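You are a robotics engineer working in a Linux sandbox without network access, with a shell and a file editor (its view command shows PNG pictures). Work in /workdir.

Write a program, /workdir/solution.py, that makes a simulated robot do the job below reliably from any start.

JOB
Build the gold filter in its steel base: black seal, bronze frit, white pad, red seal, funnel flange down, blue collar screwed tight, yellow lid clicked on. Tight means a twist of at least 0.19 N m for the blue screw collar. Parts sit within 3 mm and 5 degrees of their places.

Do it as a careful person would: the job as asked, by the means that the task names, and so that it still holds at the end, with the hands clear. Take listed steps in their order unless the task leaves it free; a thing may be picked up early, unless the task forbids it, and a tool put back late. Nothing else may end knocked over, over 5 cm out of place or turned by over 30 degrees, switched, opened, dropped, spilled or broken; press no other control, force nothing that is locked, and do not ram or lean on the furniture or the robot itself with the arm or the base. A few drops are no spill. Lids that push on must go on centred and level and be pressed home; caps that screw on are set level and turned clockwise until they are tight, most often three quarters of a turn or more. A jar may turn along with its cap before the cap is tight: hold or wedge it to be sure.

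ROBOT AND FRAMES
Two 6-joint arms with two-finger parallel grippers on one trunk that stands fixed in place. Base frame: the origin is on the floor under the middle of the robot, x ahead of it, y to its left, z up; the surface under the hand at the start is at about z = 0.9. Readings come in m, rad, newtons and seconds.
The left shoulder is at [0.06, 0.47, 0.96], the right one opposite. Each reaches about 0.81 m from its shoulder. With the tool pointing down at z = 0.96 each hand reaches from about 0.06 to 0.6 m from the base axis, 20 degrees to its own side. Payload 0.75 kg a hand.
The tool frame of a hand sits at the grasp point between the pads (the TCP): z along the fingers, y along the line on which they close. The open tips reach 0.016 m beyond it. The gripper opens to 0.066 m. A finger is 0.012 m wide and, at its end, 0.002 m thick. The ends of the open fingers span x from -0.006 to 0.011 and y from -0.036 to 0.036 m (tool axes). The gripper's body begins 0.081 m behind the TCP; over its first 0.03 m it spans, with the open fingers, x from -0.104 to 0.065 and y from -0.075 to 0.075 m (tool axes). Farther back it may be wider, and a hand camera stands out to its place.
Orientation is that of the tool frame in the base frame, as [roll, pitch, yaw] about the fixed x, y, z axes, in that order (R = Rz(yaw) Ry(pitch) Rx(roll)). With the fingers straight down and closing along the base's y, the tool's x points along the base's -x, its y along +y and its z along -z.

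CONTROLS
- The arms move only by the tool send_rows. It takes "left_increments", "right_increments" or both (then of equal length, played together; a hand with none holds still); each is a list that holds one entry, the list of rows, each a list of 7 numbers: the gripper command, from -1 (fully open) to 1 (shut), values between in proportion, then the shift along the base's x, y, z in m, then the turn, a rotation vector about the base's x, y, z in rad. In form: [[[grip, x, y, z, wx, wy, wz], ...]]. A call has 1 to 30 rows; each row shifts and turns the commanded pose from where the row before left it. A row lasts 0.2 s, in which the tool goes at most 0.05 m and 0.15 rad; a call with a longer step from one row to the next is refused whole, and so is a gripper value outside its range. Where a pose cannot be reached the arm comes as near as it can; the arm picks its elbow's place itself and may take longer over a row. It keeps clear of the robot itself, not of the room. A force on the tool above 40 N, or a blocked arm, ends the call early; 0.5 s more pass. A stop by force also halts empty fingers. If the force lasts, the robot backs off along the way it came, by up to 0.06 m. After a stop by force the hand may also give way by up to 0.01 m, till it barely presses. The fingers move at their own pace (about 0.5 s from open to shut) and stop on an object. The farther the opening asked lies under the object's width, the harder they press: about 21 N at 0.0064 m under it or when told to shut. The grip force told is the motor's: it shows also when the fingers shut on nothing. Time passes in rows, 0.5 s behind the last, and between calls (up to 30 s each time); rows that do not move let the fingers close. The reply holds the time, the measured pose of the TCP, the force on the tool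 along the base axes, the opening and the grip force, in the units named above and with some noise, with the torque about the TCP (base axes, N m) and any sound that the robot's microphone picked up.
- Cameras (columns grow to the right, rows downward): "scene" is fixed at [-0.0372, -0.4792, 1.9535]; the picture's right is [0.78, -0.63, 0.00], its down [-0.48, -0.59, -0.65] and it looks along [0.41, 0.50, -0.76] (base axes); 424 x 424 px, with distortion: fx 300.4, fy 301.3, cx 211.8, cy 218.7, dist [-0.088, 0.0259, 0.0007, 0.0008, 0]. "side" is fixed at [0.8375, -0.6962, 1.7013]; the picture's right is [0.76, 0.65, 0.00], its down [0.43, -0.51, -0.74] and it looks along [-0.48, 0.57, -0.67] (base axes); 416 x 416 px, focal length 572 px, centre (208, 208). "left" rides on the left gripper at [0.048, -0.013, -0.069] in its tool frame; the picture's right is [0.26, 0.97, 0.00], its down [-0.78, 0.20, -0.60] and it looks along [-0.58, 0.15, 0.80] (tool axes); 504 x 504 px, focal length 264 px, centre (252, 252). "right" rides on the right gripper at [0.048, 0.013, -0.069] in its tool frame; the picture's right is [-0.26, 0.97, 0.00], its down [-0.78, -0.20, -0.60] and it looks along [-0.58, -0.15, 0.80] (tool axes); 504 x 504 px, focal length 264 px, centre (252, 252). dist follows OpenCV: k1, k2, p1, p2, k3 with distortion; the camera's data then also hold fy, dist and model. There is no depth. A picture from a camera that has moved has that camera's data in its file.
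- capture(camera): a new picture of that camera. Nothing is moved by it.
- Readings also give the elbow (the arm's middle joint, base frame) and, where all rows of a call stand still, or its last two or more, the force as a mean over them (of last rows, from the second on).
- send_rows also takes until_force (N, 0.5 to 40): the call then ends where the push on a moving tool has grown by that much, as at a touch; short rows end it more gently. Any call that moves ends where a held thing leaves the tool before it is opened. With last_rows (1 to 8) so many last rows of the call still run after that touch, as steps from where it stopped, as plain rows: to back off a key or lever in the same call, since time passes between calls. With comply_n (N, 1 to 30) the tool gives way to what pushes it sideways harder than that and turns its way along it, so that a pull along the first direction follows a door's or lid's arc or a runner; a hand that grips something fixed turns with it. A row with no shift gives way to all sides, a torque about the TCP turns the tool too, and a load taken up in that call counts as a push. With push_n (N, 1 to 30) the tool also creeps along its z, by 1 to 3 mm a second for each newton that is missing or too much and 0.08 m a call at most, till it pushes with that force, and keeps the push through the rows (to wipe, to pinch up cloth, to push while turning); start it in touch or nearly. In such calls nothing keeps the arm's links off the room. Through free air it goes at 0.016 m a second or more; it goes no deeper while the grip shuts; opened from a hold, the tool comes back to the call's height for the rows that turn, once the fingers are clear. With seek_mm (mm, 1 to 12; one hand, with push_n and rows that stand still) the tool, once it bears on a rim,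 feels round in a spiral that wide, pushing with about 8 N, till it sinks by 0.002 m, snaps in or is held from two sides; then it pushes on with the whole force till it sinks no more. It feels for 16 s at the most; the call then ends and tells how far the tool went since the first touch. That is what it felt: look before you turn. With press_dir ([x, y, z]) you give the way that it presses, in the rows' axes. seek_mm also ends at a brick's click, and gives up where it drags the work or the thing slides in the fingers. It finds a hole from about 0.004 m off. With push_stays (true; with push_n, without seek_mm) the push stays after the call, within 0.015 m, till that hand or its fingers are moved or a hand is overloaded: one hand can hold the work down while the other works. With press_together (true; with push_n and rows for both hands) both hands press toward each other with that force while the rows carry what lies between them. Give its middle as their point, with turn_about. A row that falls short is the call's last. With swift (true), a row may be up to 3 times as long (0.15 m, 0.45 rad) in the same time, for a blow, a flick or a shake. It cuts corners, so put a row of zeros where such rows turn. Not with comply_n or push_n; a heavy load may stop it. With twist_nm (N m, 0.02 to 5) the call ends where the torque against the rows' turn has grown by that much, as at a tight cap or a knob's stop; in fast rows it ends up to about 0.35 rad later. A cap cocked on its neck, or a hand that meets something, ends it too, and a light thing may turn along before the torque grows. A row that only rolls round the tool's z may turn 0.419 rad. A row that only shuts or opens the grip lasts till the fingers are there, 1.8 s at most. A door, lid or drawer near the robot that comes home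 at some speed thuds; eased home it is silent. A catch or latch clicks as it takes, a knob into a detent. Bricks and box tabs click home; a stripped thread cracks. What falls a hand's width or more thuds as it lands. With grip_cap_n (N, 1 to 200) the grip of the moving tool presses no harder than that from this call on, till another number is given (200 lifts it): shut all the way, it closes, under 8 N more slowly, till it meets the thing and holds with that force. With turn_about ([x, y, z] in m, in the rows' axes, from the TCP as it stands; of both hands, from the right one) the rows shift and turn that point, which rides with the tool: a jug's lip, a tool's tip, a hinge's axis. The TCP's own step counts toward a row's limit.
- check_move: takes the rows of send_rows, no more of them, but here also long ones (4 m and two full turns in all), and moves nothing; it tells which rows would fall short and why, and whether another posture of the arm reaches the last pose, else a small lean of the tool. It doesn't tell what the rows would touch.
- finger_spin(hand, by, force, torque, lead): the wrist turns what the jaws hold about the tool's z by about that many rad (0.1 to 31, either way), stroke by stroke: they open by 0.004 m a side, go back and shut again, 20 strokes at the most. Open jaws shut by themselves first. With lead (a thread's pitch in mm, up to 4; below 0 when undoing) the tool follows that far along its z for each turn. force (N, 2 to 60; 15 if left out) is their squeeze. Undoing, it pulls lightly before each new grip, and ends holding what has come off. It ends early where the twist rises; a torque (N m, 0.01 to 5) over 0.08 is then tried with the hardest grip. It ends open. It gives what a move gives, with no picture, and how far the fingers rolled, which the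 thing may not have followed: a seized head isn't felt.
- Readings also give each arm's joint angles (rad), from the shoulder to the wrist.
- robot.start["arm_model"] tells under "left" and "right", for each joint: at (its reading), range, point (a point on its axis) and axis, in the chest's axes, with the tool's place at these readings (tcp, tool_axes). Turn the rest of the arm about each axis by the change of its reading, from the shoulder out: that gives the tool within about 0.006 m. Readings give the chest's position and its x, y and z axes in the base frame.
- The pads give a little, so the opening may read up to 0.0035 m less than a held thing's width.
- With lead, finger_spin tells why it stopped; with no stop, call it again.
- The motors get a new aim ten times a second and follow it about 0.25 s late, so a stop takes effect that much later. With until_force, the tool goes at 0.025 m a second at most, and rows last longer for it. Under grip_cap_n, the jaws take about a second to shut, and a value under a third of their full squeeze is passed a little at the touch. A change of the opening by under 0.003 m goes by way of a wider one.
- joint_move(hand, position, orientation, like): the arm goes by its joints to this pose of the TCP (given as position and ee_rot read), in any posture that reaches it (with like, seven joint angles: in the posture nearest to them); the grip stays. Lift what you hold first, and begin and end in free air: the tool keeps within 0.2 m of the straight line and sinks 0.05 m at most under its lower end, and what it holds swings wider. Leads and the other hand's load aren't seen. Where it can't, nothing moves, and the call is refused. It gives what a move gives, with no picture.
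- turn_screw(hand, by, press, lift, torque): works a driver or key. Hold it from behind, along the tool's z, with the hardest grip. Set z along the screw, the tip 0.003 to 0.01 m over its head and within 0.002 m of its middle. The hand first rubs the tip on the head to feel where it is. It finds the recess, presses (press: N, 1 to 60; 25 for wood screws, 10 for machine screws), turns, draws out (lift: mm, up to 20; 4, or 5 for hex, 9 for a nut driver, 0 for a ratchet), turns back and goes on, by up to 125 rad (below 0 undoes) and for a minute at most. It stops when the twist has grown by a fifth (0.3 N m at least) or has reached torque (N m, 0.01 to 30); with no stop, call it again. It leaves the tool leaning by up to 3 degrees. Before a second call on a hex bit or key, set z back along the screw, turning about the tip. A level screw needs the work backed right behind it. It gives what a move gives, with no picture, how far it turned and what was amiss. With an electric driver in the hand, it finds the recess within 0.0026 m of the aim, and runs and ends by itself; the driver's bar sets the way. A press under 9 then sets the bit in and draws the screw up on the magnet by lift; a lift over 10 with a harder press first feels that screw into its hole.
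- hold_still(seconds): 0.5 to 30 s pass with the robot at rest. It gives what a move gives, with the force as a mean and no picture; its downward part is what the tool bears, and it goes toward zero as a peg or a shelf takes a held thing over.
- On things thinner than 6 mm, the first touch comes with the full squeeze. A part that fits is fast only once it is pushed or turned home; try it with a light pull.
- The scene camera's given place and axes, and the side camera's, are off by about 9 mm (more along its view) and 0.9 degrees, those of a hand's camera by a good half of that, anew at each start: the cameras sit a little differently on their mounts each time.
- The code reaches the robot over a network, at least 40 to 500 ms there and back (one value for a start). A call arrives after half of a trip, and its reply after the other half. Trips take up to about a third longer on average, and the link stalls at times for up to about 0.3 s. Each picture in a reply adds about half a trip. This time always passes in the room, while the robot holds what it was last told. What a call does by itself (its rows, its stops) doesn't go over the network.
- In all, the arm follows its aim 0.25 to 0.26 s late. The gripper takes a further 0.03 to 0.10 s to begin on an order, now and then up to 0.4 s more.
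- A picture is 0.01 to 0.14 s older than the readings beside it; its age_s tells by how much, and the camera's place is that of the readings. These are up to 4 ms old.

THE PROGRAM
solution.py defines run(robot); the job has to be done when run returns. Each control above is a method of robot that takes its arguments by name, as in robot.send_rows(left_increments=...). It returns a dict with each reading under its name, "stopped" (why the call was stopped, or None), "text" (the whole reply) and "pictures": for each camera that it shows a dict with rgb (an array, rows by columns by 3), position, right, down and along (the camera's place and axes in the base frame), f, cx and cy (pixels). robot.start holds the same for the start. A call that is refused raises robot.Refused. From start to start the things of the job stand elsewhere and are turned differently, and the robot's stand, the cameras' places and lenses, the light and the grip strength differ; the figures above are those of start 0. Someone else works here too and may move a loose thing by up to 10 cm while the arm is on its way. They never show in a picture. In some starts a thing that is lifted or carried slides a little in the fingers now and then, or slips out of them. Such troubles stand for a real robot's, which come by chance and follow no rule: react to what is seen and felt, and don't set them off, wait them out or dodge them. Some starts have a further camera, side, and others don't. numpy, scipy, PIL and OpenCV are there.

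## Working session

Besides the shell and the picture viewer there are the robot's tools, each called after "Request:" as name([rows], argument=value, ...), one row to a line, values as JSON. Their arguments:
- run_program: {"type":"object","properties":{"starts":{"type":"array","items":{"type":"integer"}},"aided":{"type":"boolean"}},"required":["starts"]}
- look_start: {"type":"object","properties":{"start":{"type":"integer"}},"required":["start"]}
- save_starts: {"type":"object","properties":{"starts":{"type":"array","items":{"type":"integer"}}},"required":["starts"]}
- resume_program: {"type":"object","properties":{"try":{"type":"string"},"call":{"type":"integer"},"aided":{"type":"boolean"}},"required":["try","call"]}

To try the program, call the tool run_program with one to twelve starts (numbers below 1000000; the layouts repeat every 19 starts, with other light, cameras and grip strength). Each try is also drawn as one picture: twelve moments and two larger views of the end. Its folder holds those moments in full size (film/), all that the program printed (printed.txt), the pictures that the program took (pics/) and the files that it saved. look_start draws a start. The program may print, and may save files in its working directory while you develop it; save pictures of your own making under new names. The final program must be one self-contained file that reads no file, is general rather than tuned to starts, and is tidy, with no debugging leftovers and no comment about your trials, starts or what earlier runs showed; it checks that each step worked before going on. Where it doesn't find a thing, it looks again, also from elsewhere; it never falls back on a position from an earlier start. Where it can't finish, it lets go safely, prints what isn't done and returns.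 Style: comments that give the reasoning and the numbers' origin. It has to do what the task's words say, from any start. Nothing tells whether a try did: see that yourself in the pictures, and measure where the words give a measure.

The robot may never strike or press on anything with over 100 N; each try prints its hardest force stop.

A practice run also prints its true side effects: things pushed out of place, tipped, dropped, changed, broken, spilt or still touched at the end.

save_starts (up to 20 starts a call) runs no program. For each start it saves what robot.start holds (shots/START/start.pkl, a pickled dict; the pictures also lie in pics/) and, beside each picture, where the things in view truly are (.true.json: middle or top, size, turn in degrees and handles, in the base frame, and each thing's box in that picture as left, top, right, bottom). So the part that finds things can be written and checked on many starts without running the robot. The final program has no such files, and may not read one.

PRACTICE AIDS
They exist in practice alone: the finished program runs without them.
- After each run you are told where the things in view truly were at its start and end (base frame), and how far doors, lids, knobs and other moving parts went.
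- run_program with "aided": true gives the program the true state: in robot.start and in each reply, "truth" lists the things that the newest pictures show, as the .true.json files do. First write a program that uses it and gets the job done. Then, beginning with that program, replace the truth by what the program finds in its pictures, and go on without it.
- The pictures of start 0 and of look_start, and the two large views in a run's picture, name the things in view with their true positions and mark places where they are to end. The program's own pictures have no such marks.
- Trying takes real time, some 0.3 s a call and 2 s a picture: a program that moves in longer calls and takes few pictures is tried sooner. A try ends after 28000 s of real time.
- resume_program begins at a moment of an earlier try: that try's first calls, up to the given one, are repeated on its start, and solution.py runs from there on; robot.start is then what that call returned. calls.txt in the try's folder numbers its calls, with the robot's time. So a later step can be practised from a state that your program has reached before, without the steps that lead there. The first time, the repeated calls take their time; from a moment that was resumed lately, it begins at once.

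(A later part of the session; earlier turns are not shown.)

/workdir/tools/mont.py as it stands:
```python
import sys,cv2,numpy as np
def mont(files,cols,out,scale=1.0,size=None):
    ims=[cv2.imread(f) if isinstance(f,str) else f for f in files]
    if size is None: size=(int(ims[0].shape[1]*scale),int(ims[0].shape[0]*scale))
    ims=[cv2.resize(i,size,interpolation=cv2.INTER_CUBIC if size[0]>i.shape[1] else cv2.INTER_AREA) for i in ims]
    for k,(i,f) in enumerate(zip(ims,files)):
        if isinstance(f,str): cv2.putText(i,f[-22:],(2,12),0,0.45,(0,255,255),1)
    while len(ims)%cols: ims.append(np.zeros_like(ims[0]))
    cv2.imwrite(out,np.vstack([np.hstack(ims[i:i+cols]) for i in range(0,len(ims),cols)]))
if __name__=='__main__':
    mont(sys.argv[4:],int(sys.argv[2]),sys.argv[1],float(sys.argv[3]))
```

View /workdir/view/a.png

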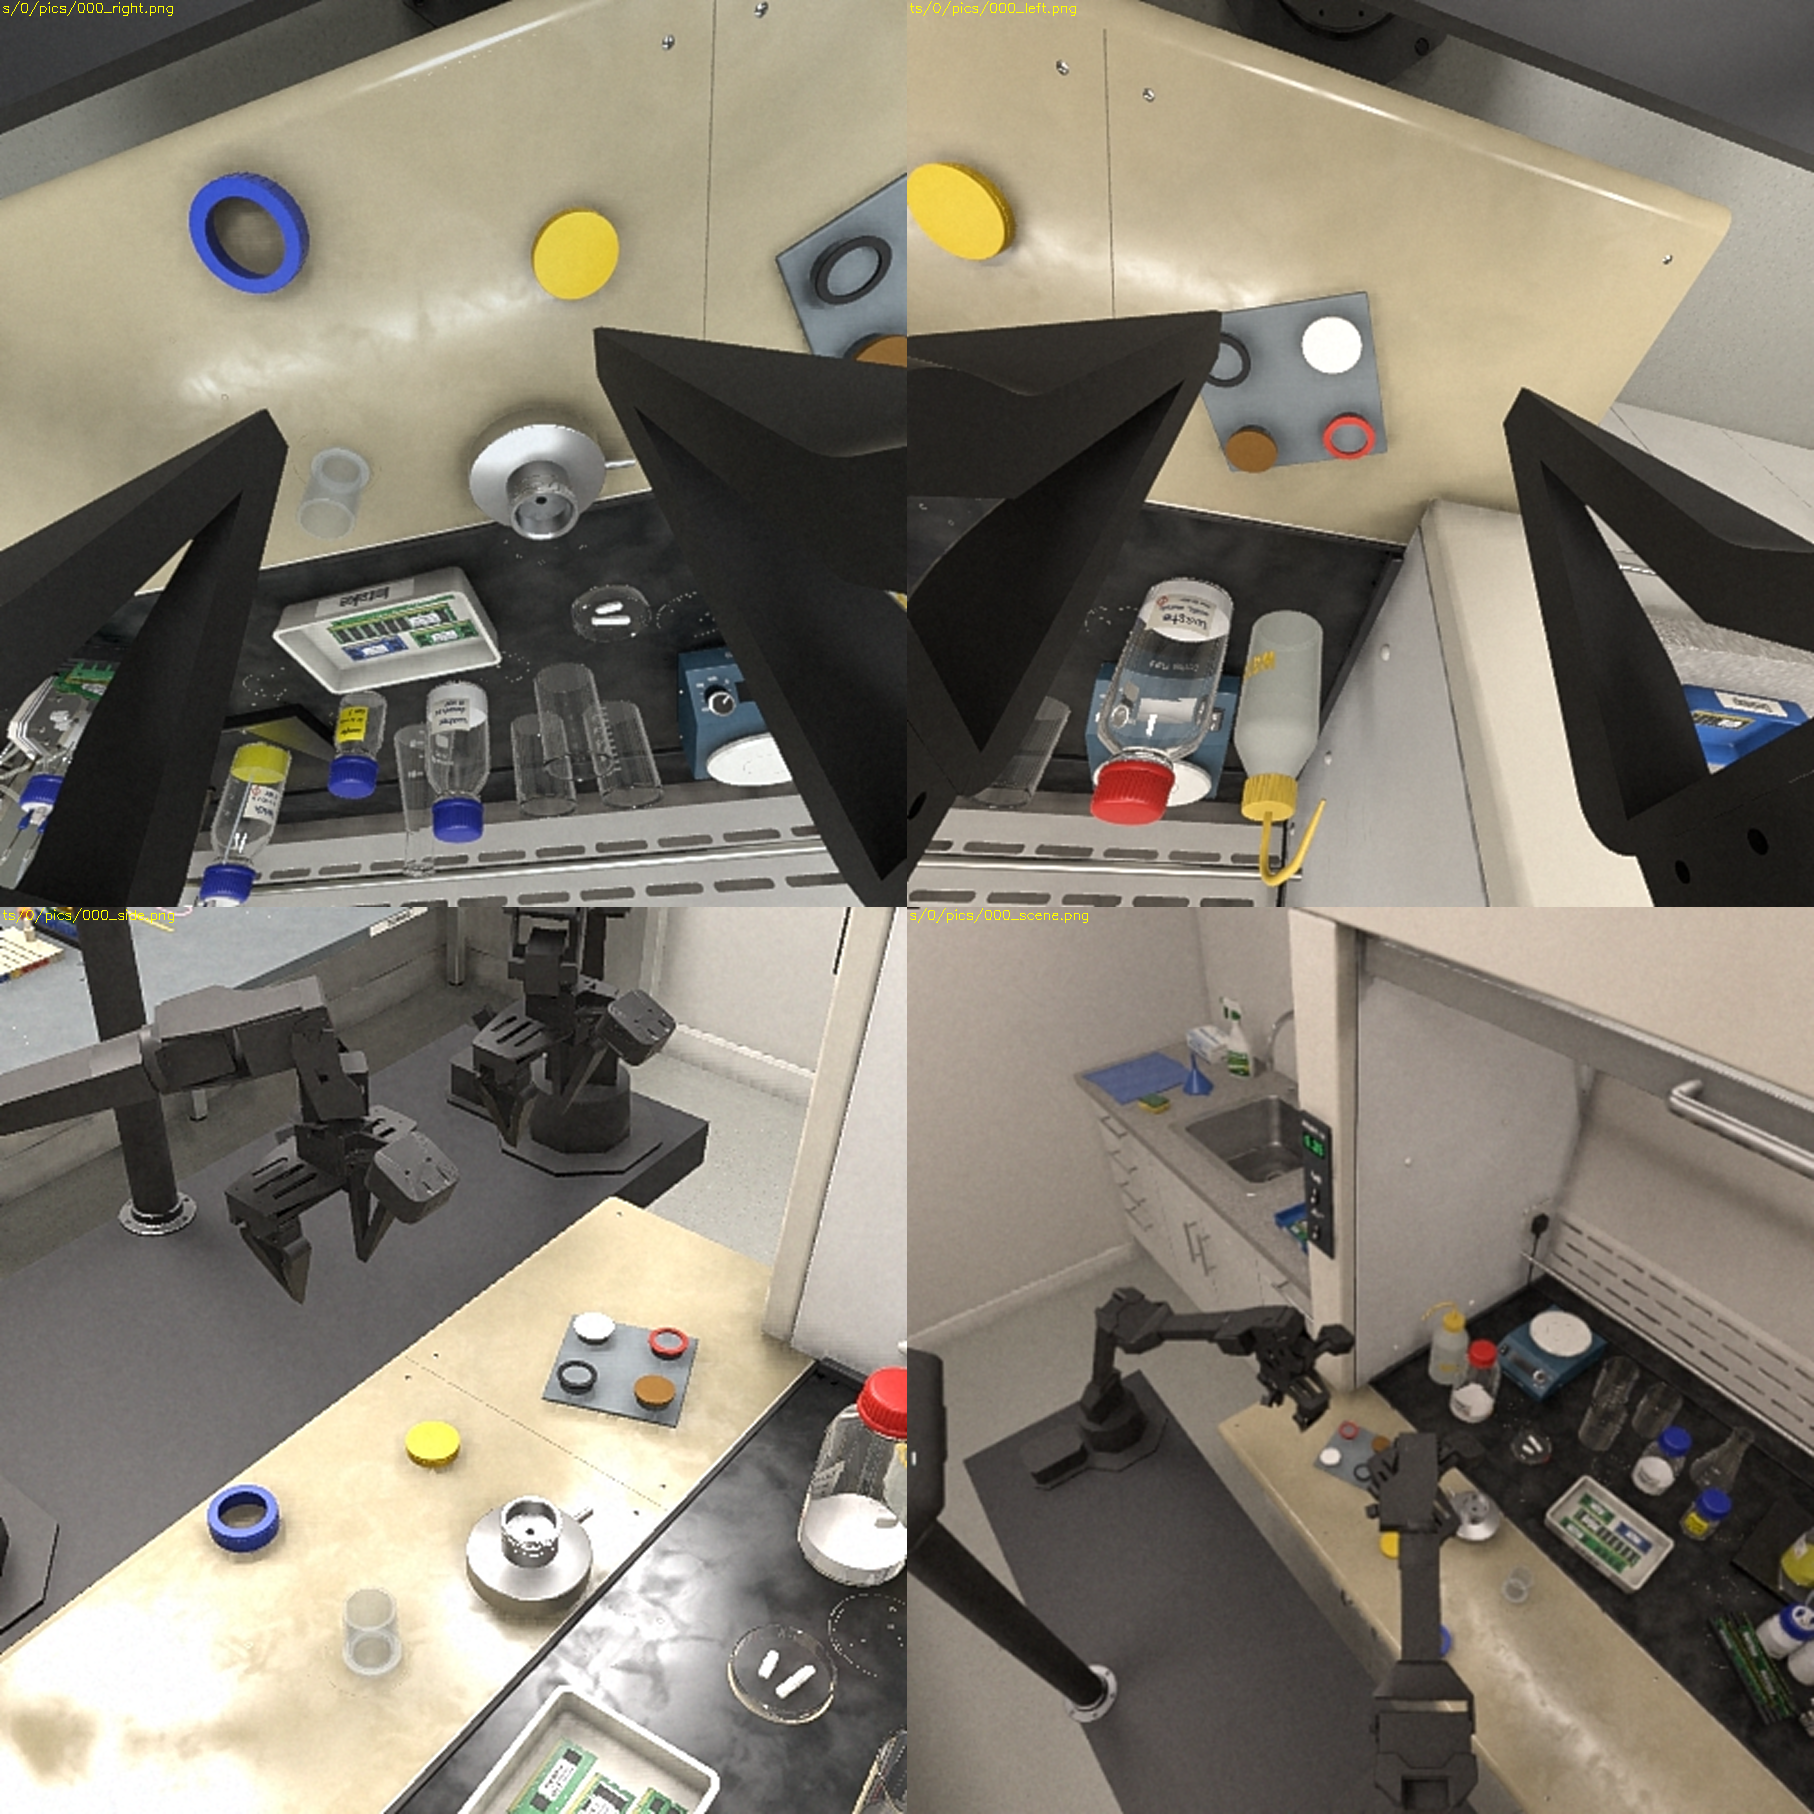

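View /workdir/view/b.png

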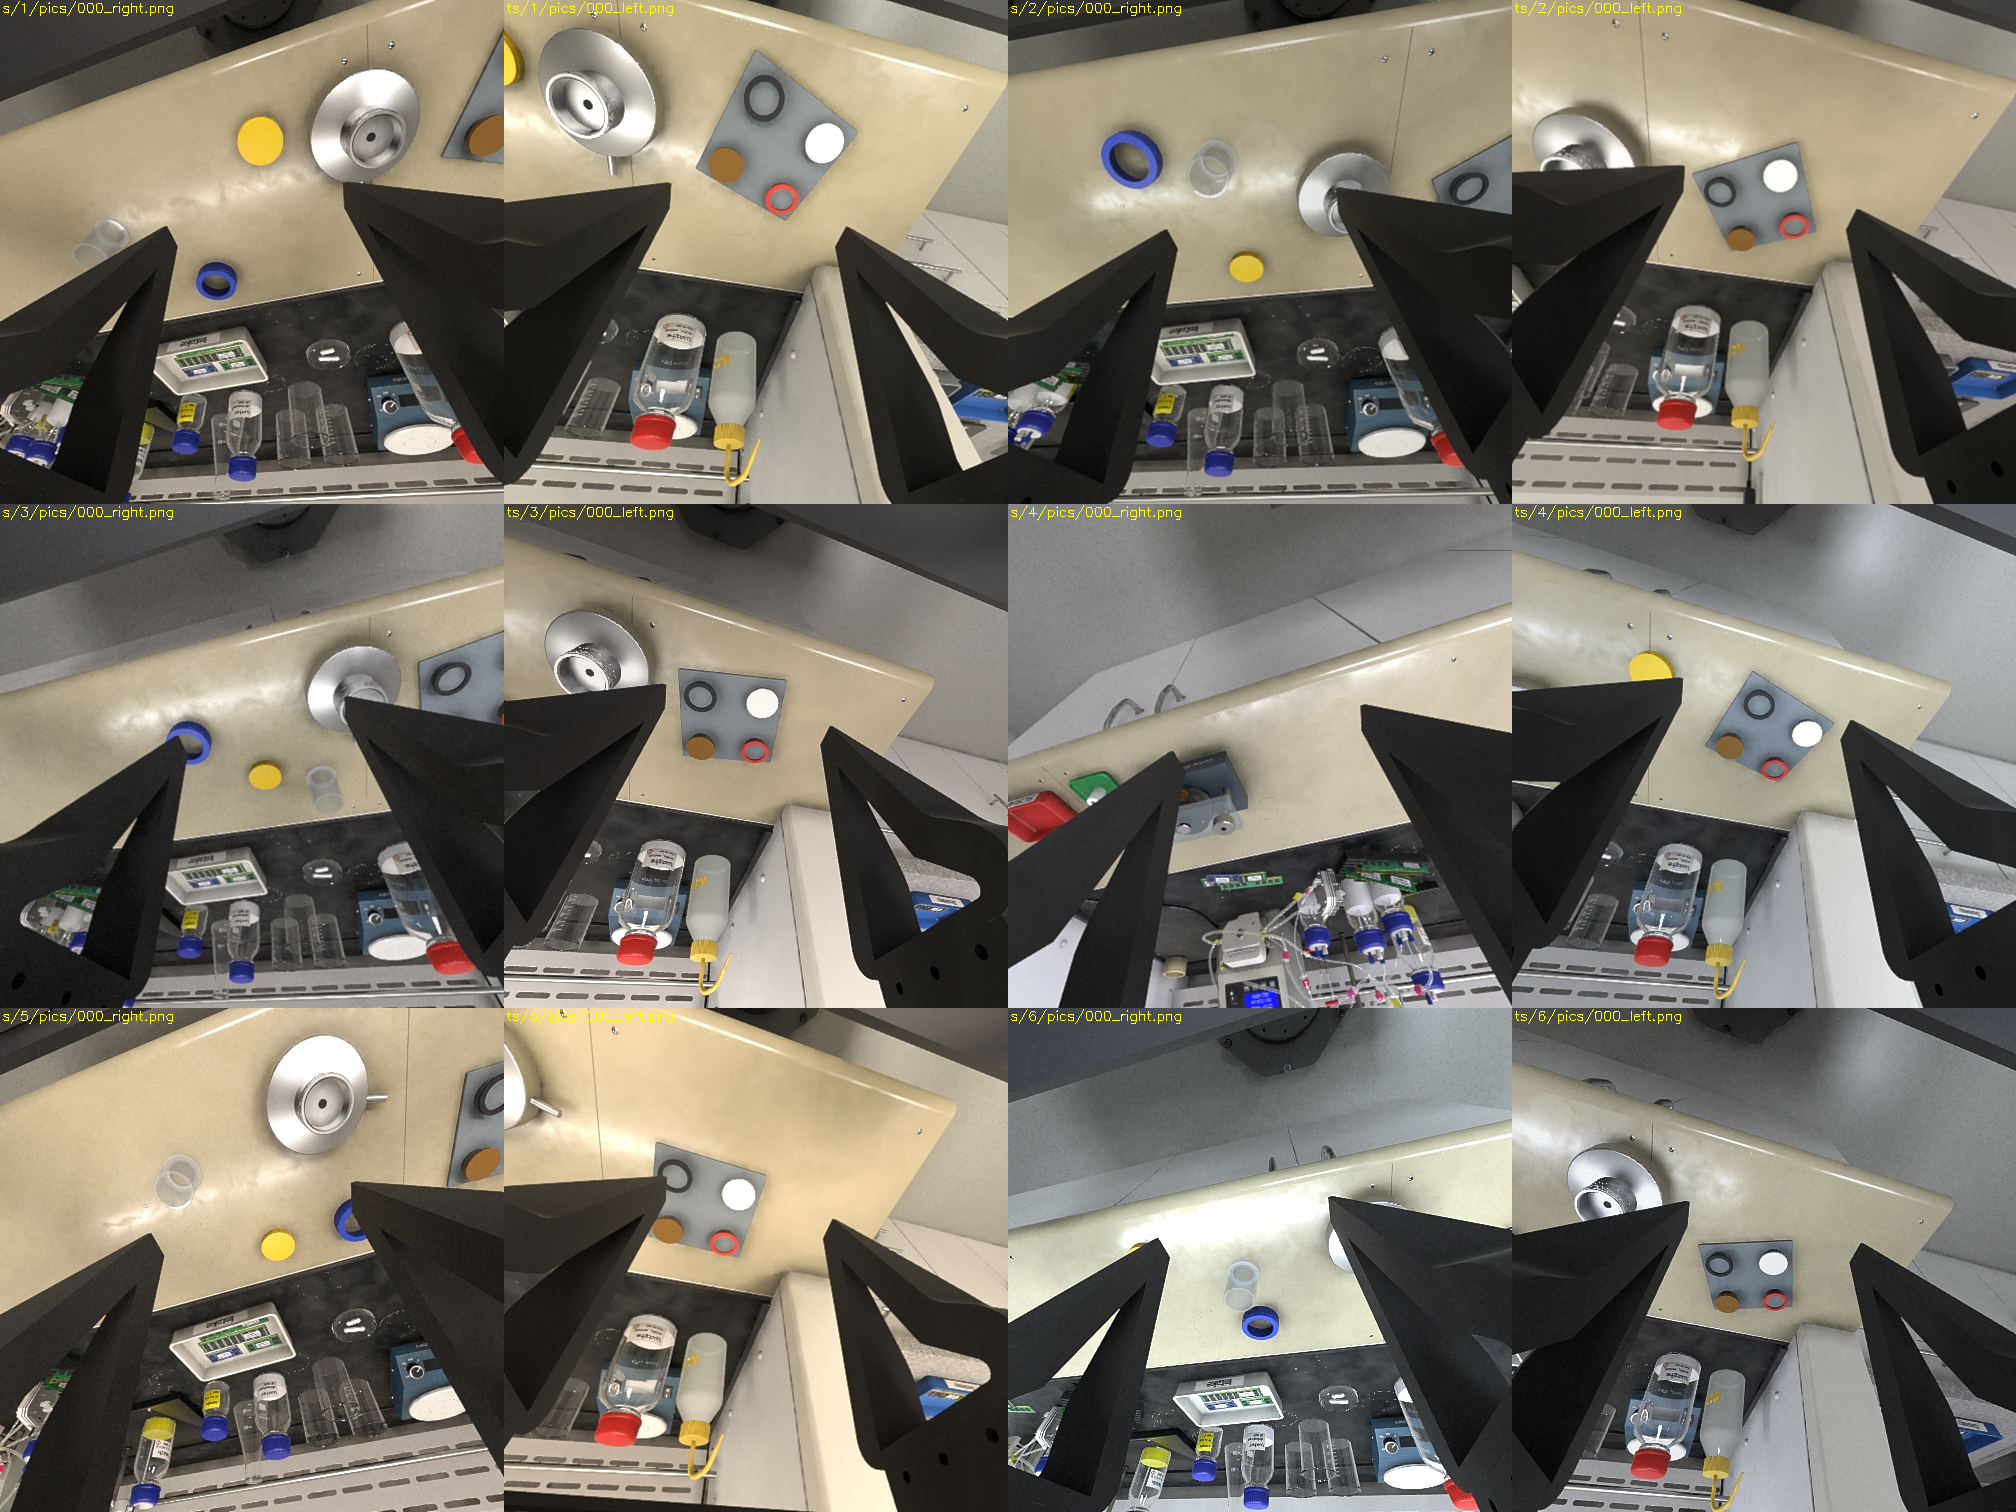

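```bash
cd /workdir; python3 tools/mont.py view/b.png 5 0.95 shots/{0,1,2,3,4,5,6,7,8,9,10,11,12,13,14,15,16,17,18}/pics/000_side.png
python3 - <<'E'
import cv2,json,numpy as np
import sys; sys.path.insert(0,'tools')
from mont import mont
ims=[]
for s,c,n in [(1,'right','steel filter base'),(1,'left','steel filter base'),(5,'right','steel filter base'),(18,'left','steel filter base'),(0,'right','blue screw collar'),(2,'right','clear filter funnel'),(18,'right','clear filter funnel'),(1,'right','yellow funnel lid'),(1,'left','disc rest'),(0,'side','steel filter base'),(0,'side','clear filter funnel'),(0,'side','disc rest')]:
    T={t['name']:t for t in json.load(open(f'shots/{s}/pics/000_{c}.true.json'))['things']}
    b=T[n]['box']; cx,cy=(b[0]+b[2])/2,(b[1]+b[3])/2; w=max(b[2]-b[0],b[3]-b[1])+10
    im=cv2.imread(f'shots/{s}/pics/000_{c}.png')
    ims.append(cv2.getRectSubPix(im,(int(w),int(w)),(cx,cy)))
mont(ims,4,'view/a.png',size=(450,450))
E
```

```text
(no output)
```

View /workdir/view/a.png

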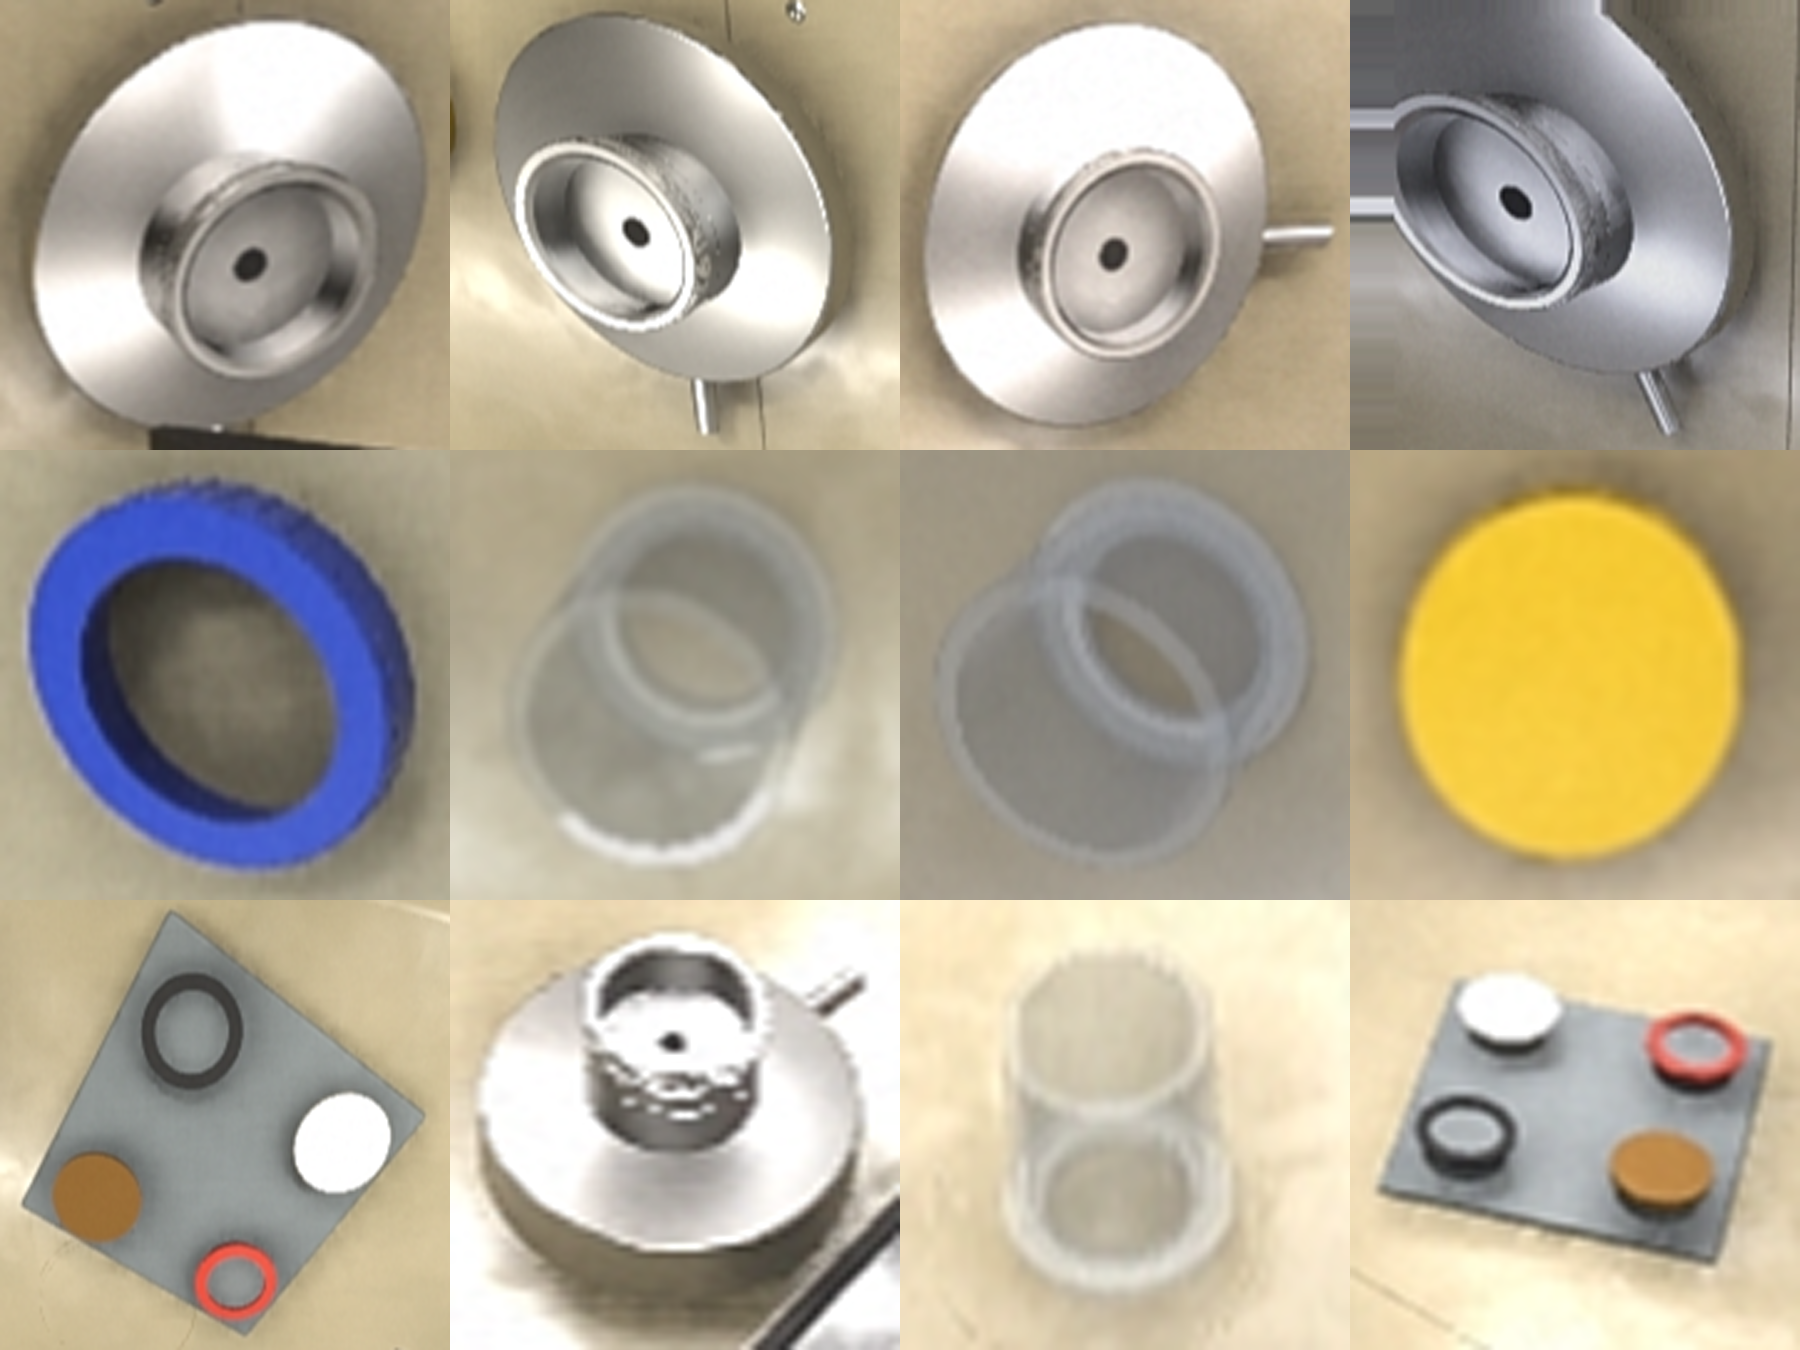

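View /workdir/view/b.png

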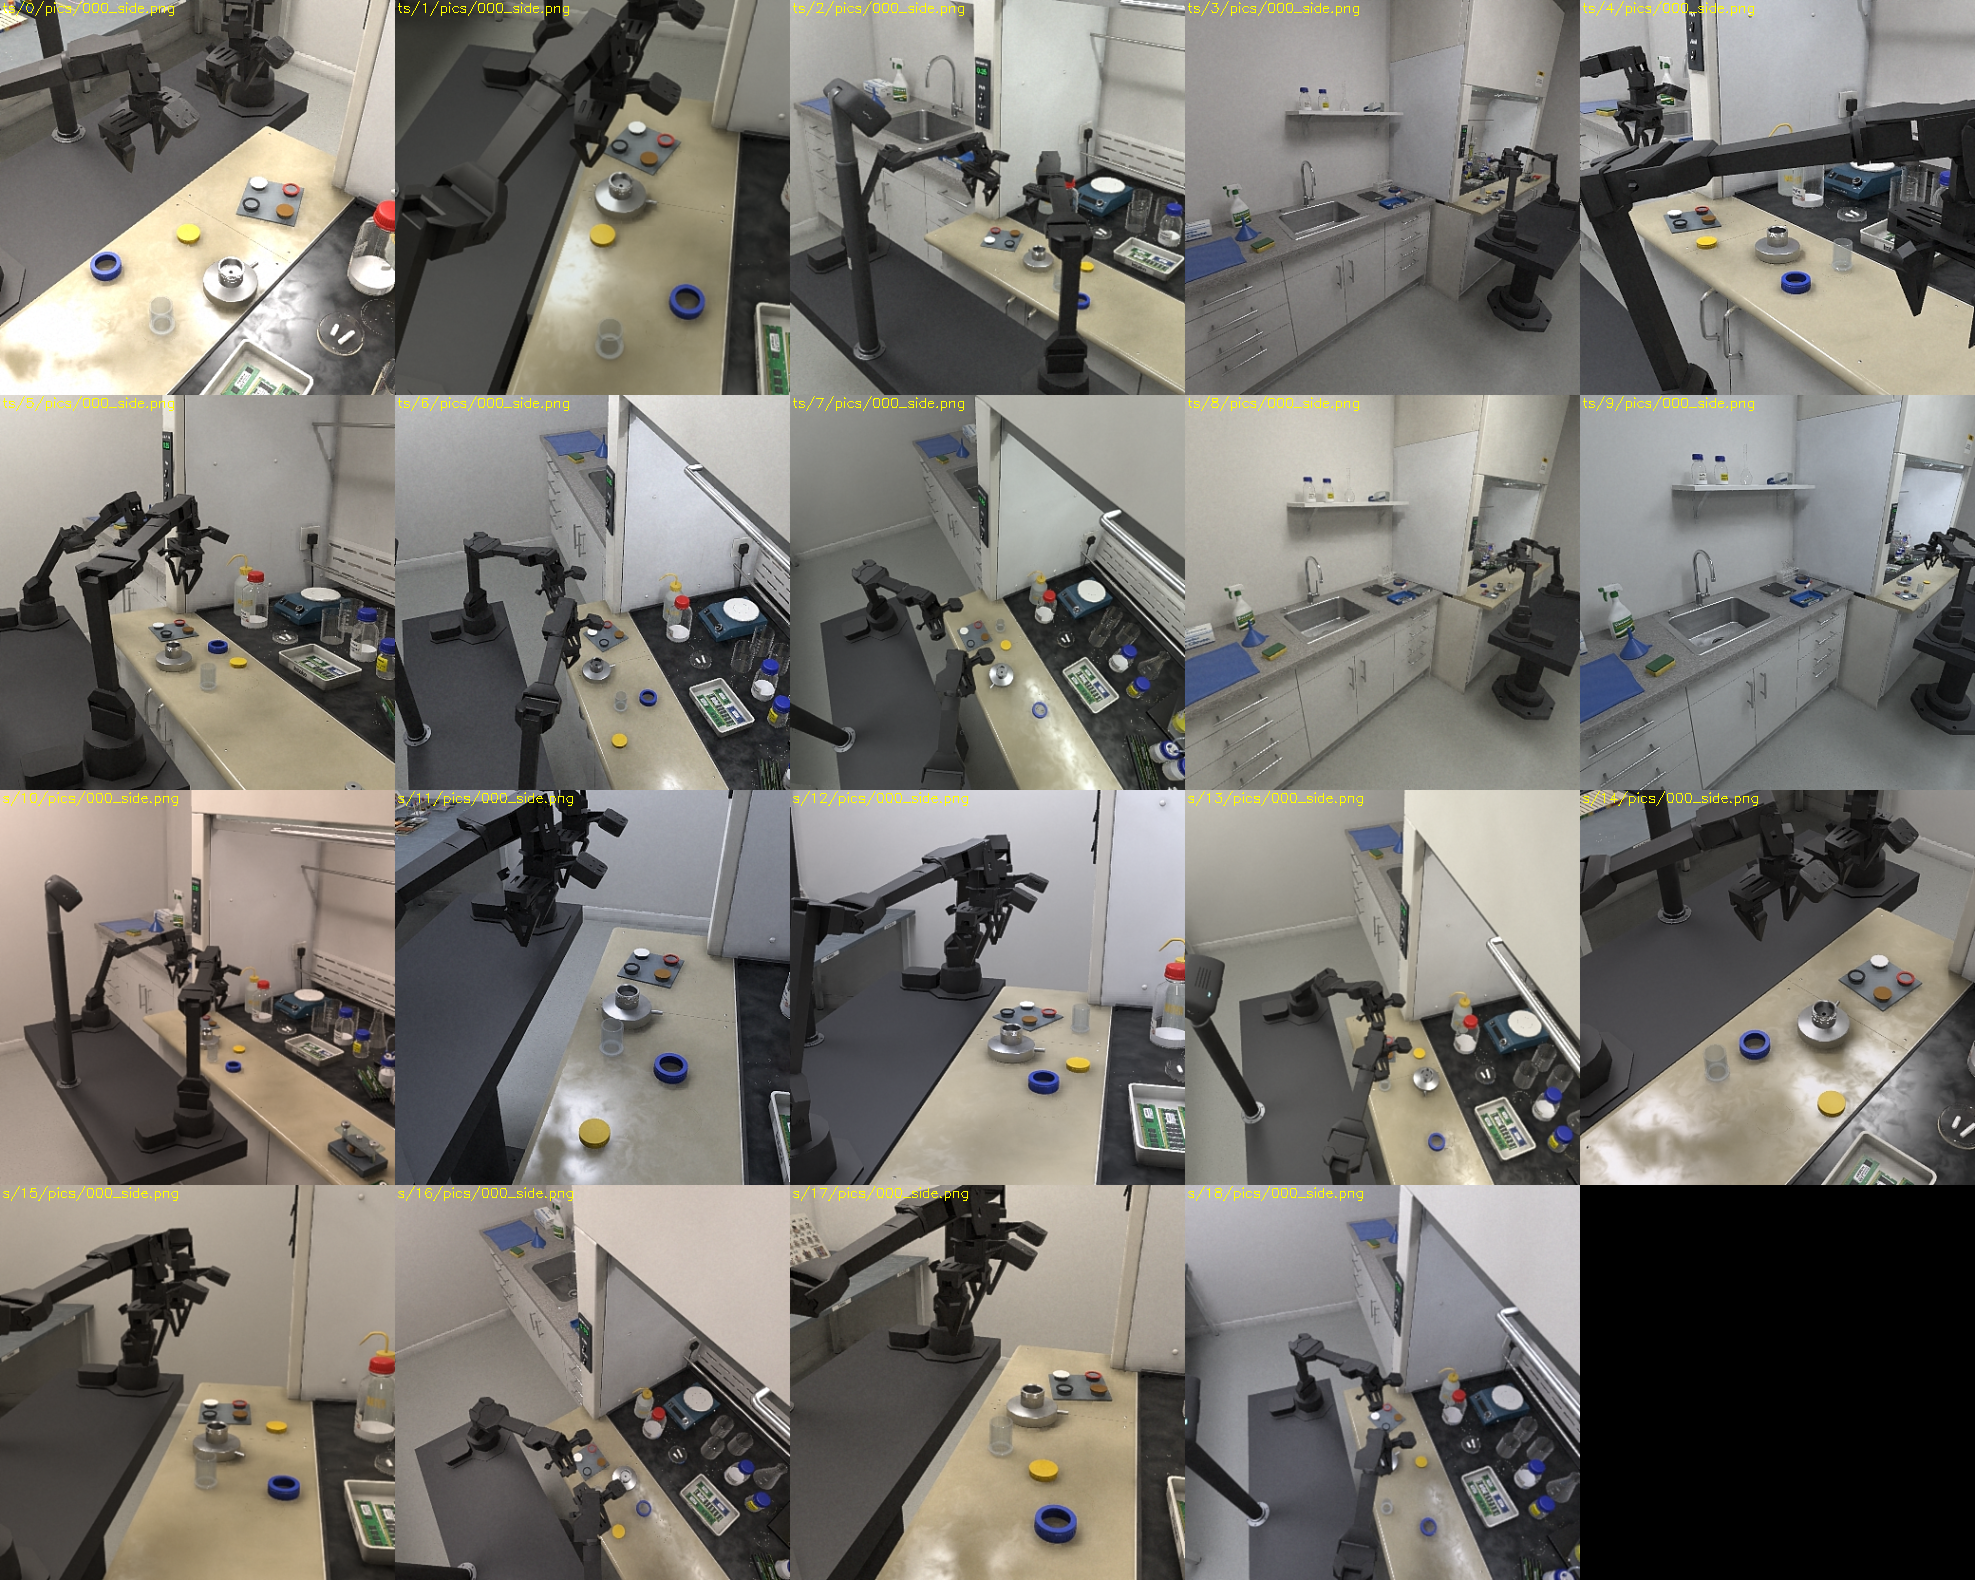

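```bash
cd /workdir; cat > solution.py <<'E'
import numpy as np, os, sys, time, pickle
from scipy.spatial.transform import Rotation as Rot
def run(robot):
    print(os.getcwd(), os.listdir('.'), os.path.exists('/workdir/tools'), [a for a in dir(robot) if not a.startswith('_')])
    log=[]
    def show(tag,r):
        print(tag, r['clock'], r['right_position'], r['right_ee_rot'], r['right_wrist_force'], r['right_moment'], r['right_gripper_width'], r['right_grasp_force'], r['stopped'], list(r['pictures']))
        log.append((tag,r))
    def rows(tag,rw,**k):
        t=time.time()
        r=robot.send_rows(right_increments=[[list(map(float,x)) for x in rw]],**k); show(tag+' %.1f'%(time.time()-t),r); return r
    show('start',robot.start)
    r=rows('zero',[[-1,0,0,0,0,0,0]])
    print(r['text']); print(r.keys()); print(r.get('truth'))
    r=rows('zero',[[-1,0,0,0,0,0,0]])
    r=rows('down',[[-1,0.02,0,-0.02,0,0,0]]*4)
    r=robot.capture(camera='right'); print(r.keys(), r['text'])
    r=rows('zero',[[-1,0,0,0,0,0,0]])
    for ax in range(3):
        for sgn in (1,-1):
            for i in range(5):
                d=[0,0,0]; d[ax]=0.001*sgn
                r=rows(f'ax{ax} {sgn}',[[-1,*d,0,0,0]])
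    r=robot.hold_still(seconds=2); show('hold',r)
    c=robot.check_move(right_increments=[[[-1,0.3,0.4,0,0,0,0]]]); print(c)
    pickle.dump(log,open('log.pkl','wb'))
E
```

```text
(no output)
```

Request:
run_program(starts=[0], aided=true)

```text
start 0: the program ran to its end; ended at 36 s after 37 calls; force stops 0; side effects: none; picture: runs/002_start0/film.png
truly, at the start (base frame, m): steel filter base middle [0.48, -0.163, 0.93], turned -7.0 degrees; black seal middle [0.383, 0.021, 0.916], turned -67.0 degrees; bronze frit middle [0.449, 0.05, 0.917], turned -67.0 degrees; white filter pad middle [0.354, 0.087, 0.916], turned -67.0 degrees; red seal middle [0.421, 0.116, 0.916], turned -67.0 degrees; clear filter funnel middle [0.442, -0.316, 0.93], turned 70.0 degrees; blue screw collar middle [0.274, -0.292, 0.91], turned 30.0 degrees; yellow funnel lid middle [0.334, -0.125, 0.906], turned 96.0 degrees; disc rest middle [0.402, 0.069, 0.907], turned -67.0 degrees; hood light switch middle [0.459, 0.25, 1.3], turned to 14.0 degrees (shut -14.0, open 14.0); waste bottle cap middle [0.665, 0.015, 1.064], turned -90.0 degrees; memory module middle [0.612, -0.345, 0.905], turned -85.0 degrees; waste bottle middle [0.665, 0.015, 0.986], turned -90.0 degrees; wash bottle middle [0.676, 0.125, 1.005], turned -30.0 degrees; short stir bar middle [0.674, -0.135, 0.908], turned -82.0 degrees; intake tray middle [0.645, -0.35, 0.916], turned -86.0 degrees
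truly, at the end (base frame, m): steel filter base middle [0.48, -0.163, 0.93], turned -7.0 degrees; black seal middle [0.383, 0.021, 0.916], turned -67.0 degrees; bronze frit middle [0.449, 0.05, 0.917], turned -67.0 degrees; white filter pad middle [0.354, 0.087, 0.916], turned -67.0 degrees; red seal middle [0.421, 0.116, 0.916], turned -67.0 degrees; clear filter funnel middle [0.442, -0.316, 0.93], turned 70.0 degrees; blue screw collar middle [0.274, -0.292, 0.91], turned 30.0 degrees; yellow funnel lid middle [0.334, -0.125, 0.906], turned 96.0 degrees; disc rest middle [0.402, 0.069, 0.907], turned -67.0 degrees; hood light switch middle [0.459, 0.25, 1.3], turned to 14.0 degrees (shut -14.0, open 14.0); memory module middle [0.612, -0.345, 0.905], turned -85.0 degrees; short stir bar middle [0.674, -0.135, 0.908], turned -82.0 degrees; intake tray middle [0.645, -0.35, 0.916], turned -86.0 degrees; glass dish middle [0.685, -0.135, 0.907], turned -90.0 degrees; memory module middle [0.646, -0.352, 0.905], turned -87.0 degrees; laptop memory module middle [0.678, -0.305, 0.905], turned -86.0 degrees
truly, parts that move: hood light switch turns from -14 (shut) to 14 (open) degrees: 14 at the start, 14 to 14 on the way, 14 at the end
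rt': 'row 1 (row 1: the arm is stretched; short by 0.381 m and 0.0 rad; no clear posture reaches the last pose from here)', 'truth': [{'name': 'steel filter base', 'centre': [0.48, -0.163, 0.93], 'size': [0.1, 0.122, 0.06], 'yaw': -7.0, 'tilt': 0, 'foot_top_z': [0.9, 0.96]}, {'name': 'black seal', 'centre': [0.383, 0.021, 0.916], 'size': [0.037, 0.037, 0.003], 'yaw': -67.0, 'tilt': 0, 'foot_top_z': [0.915, 0.918]}, {'name': 'bronze frit', 'centre': [0.449, 0.05, 0.917], 'size': [0.037, 0.037, 0.004], 'yaw': -67.0, 'tilt': 0, 'foot_top_z': [0.915, 0.919]}, {'name': 'white filter pad', 'centre': [0.354, 0.087, 0.916], 'size': [0.037, 0.037, 0.002], 'yaw': -67.0, 'tilt': 0, 'foot_top_z': [0.915, 0.917]}, {'name': 'red seal', 'centre': [0.421, 0.116, 0.916], 'size': [0.037, 0.037, 0.003], 'yaw': -67.0, 'tilt': 0, 'foot_top_z': [0.915, 0.918]}, {'name': 'clear filter funnel', 'centre': [0.442, -0.316, 0.93], 'size': [0.045, 0.045, 0.06], 'yaw': 70.0, 'tilt': 0, 'foot_top_z': [0.9, 0.96]}, {'name': 'blue screw collar', 'centre': [0.274, -0.292, 0.91], 'size': [0.057, 0.057, 0.02], 'yaw': 30.0, 'tilt': 0, 'foot_top_z': [0.9, 0.92]}, {'name': 'yellow funnel lid', 'centre': [0.334, -0.125, 0.906], 'size': [0.047, 0.047, 0.012], 'yaw': 96.0, 'tilt': 0, 'foot_top_z': [0.9, 0.912]}, {'name': 'disc rest', 'centre': [0.402, 0.069, 0.907], 'size': [0.125, 0.125, 0.015], 'yaw': -67.0, 'tilt': 0, 'foot_top_z': [0.9, 0.915]}, {'name': 'hood light switch', 'centre': [0.459, 0.25, 1.3], 'moves': 'turns', 'axis': [0.0, 1.0, 0.0], 'pivot': [0.461, 0.25, 1.3], 'now': 14.0, 'shut_open': [-14.0, 14.0]}, {'name': 'memory module', 'centre': [0.612, -0.345, 0.905], 'size': [0.133, 0.03, 0.002], 'yaw': -85.0, 'tilt': 0, 'foot_top_z': [0.904, 0.906]}, {'name': 'short stir bar', 'centre': [0.674, -0.135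, 0.908], 'size': [0.025, 0.008, 0.008], 'yaw': -82.0, 'tilt': 0, 'foot_top_z': [0.904, 0.912]}, {'name': 'intake tray', 'centre': [0.645, -0.35, 0.916], 'size': [0.19, 0.124, 0.032], 'yaw': -86.0, 'tilt': 0, 'foot_top_z': [0.9, 0.932]}, {'name': 'glass dish', 'centre': [0.685, -0.135, 0.907], 'size': [0.076, 0.076, 0.015], 'yaw': -90.0, 'tilt': 0, 'foot_top_z': [0.9, 0.915]}, {'name': 'memory module', 'centre': [0.646, -0.352, 0.905], 'size': [0.133, 0.032, 0.002], 'yaw': -87.0, 'tilt': 0, 'foot_top_z': [0.904, 0.906]}, {'name': 'laptop memory module', 'centre': [0.678, -0.305, 0.905], 'size': [0.068, 0.03, 0.002], 'yaw': -86.0, 'tilt': 0, 'foot_top_z': [0.904, 0.906]}], 'pictures': {}}
```

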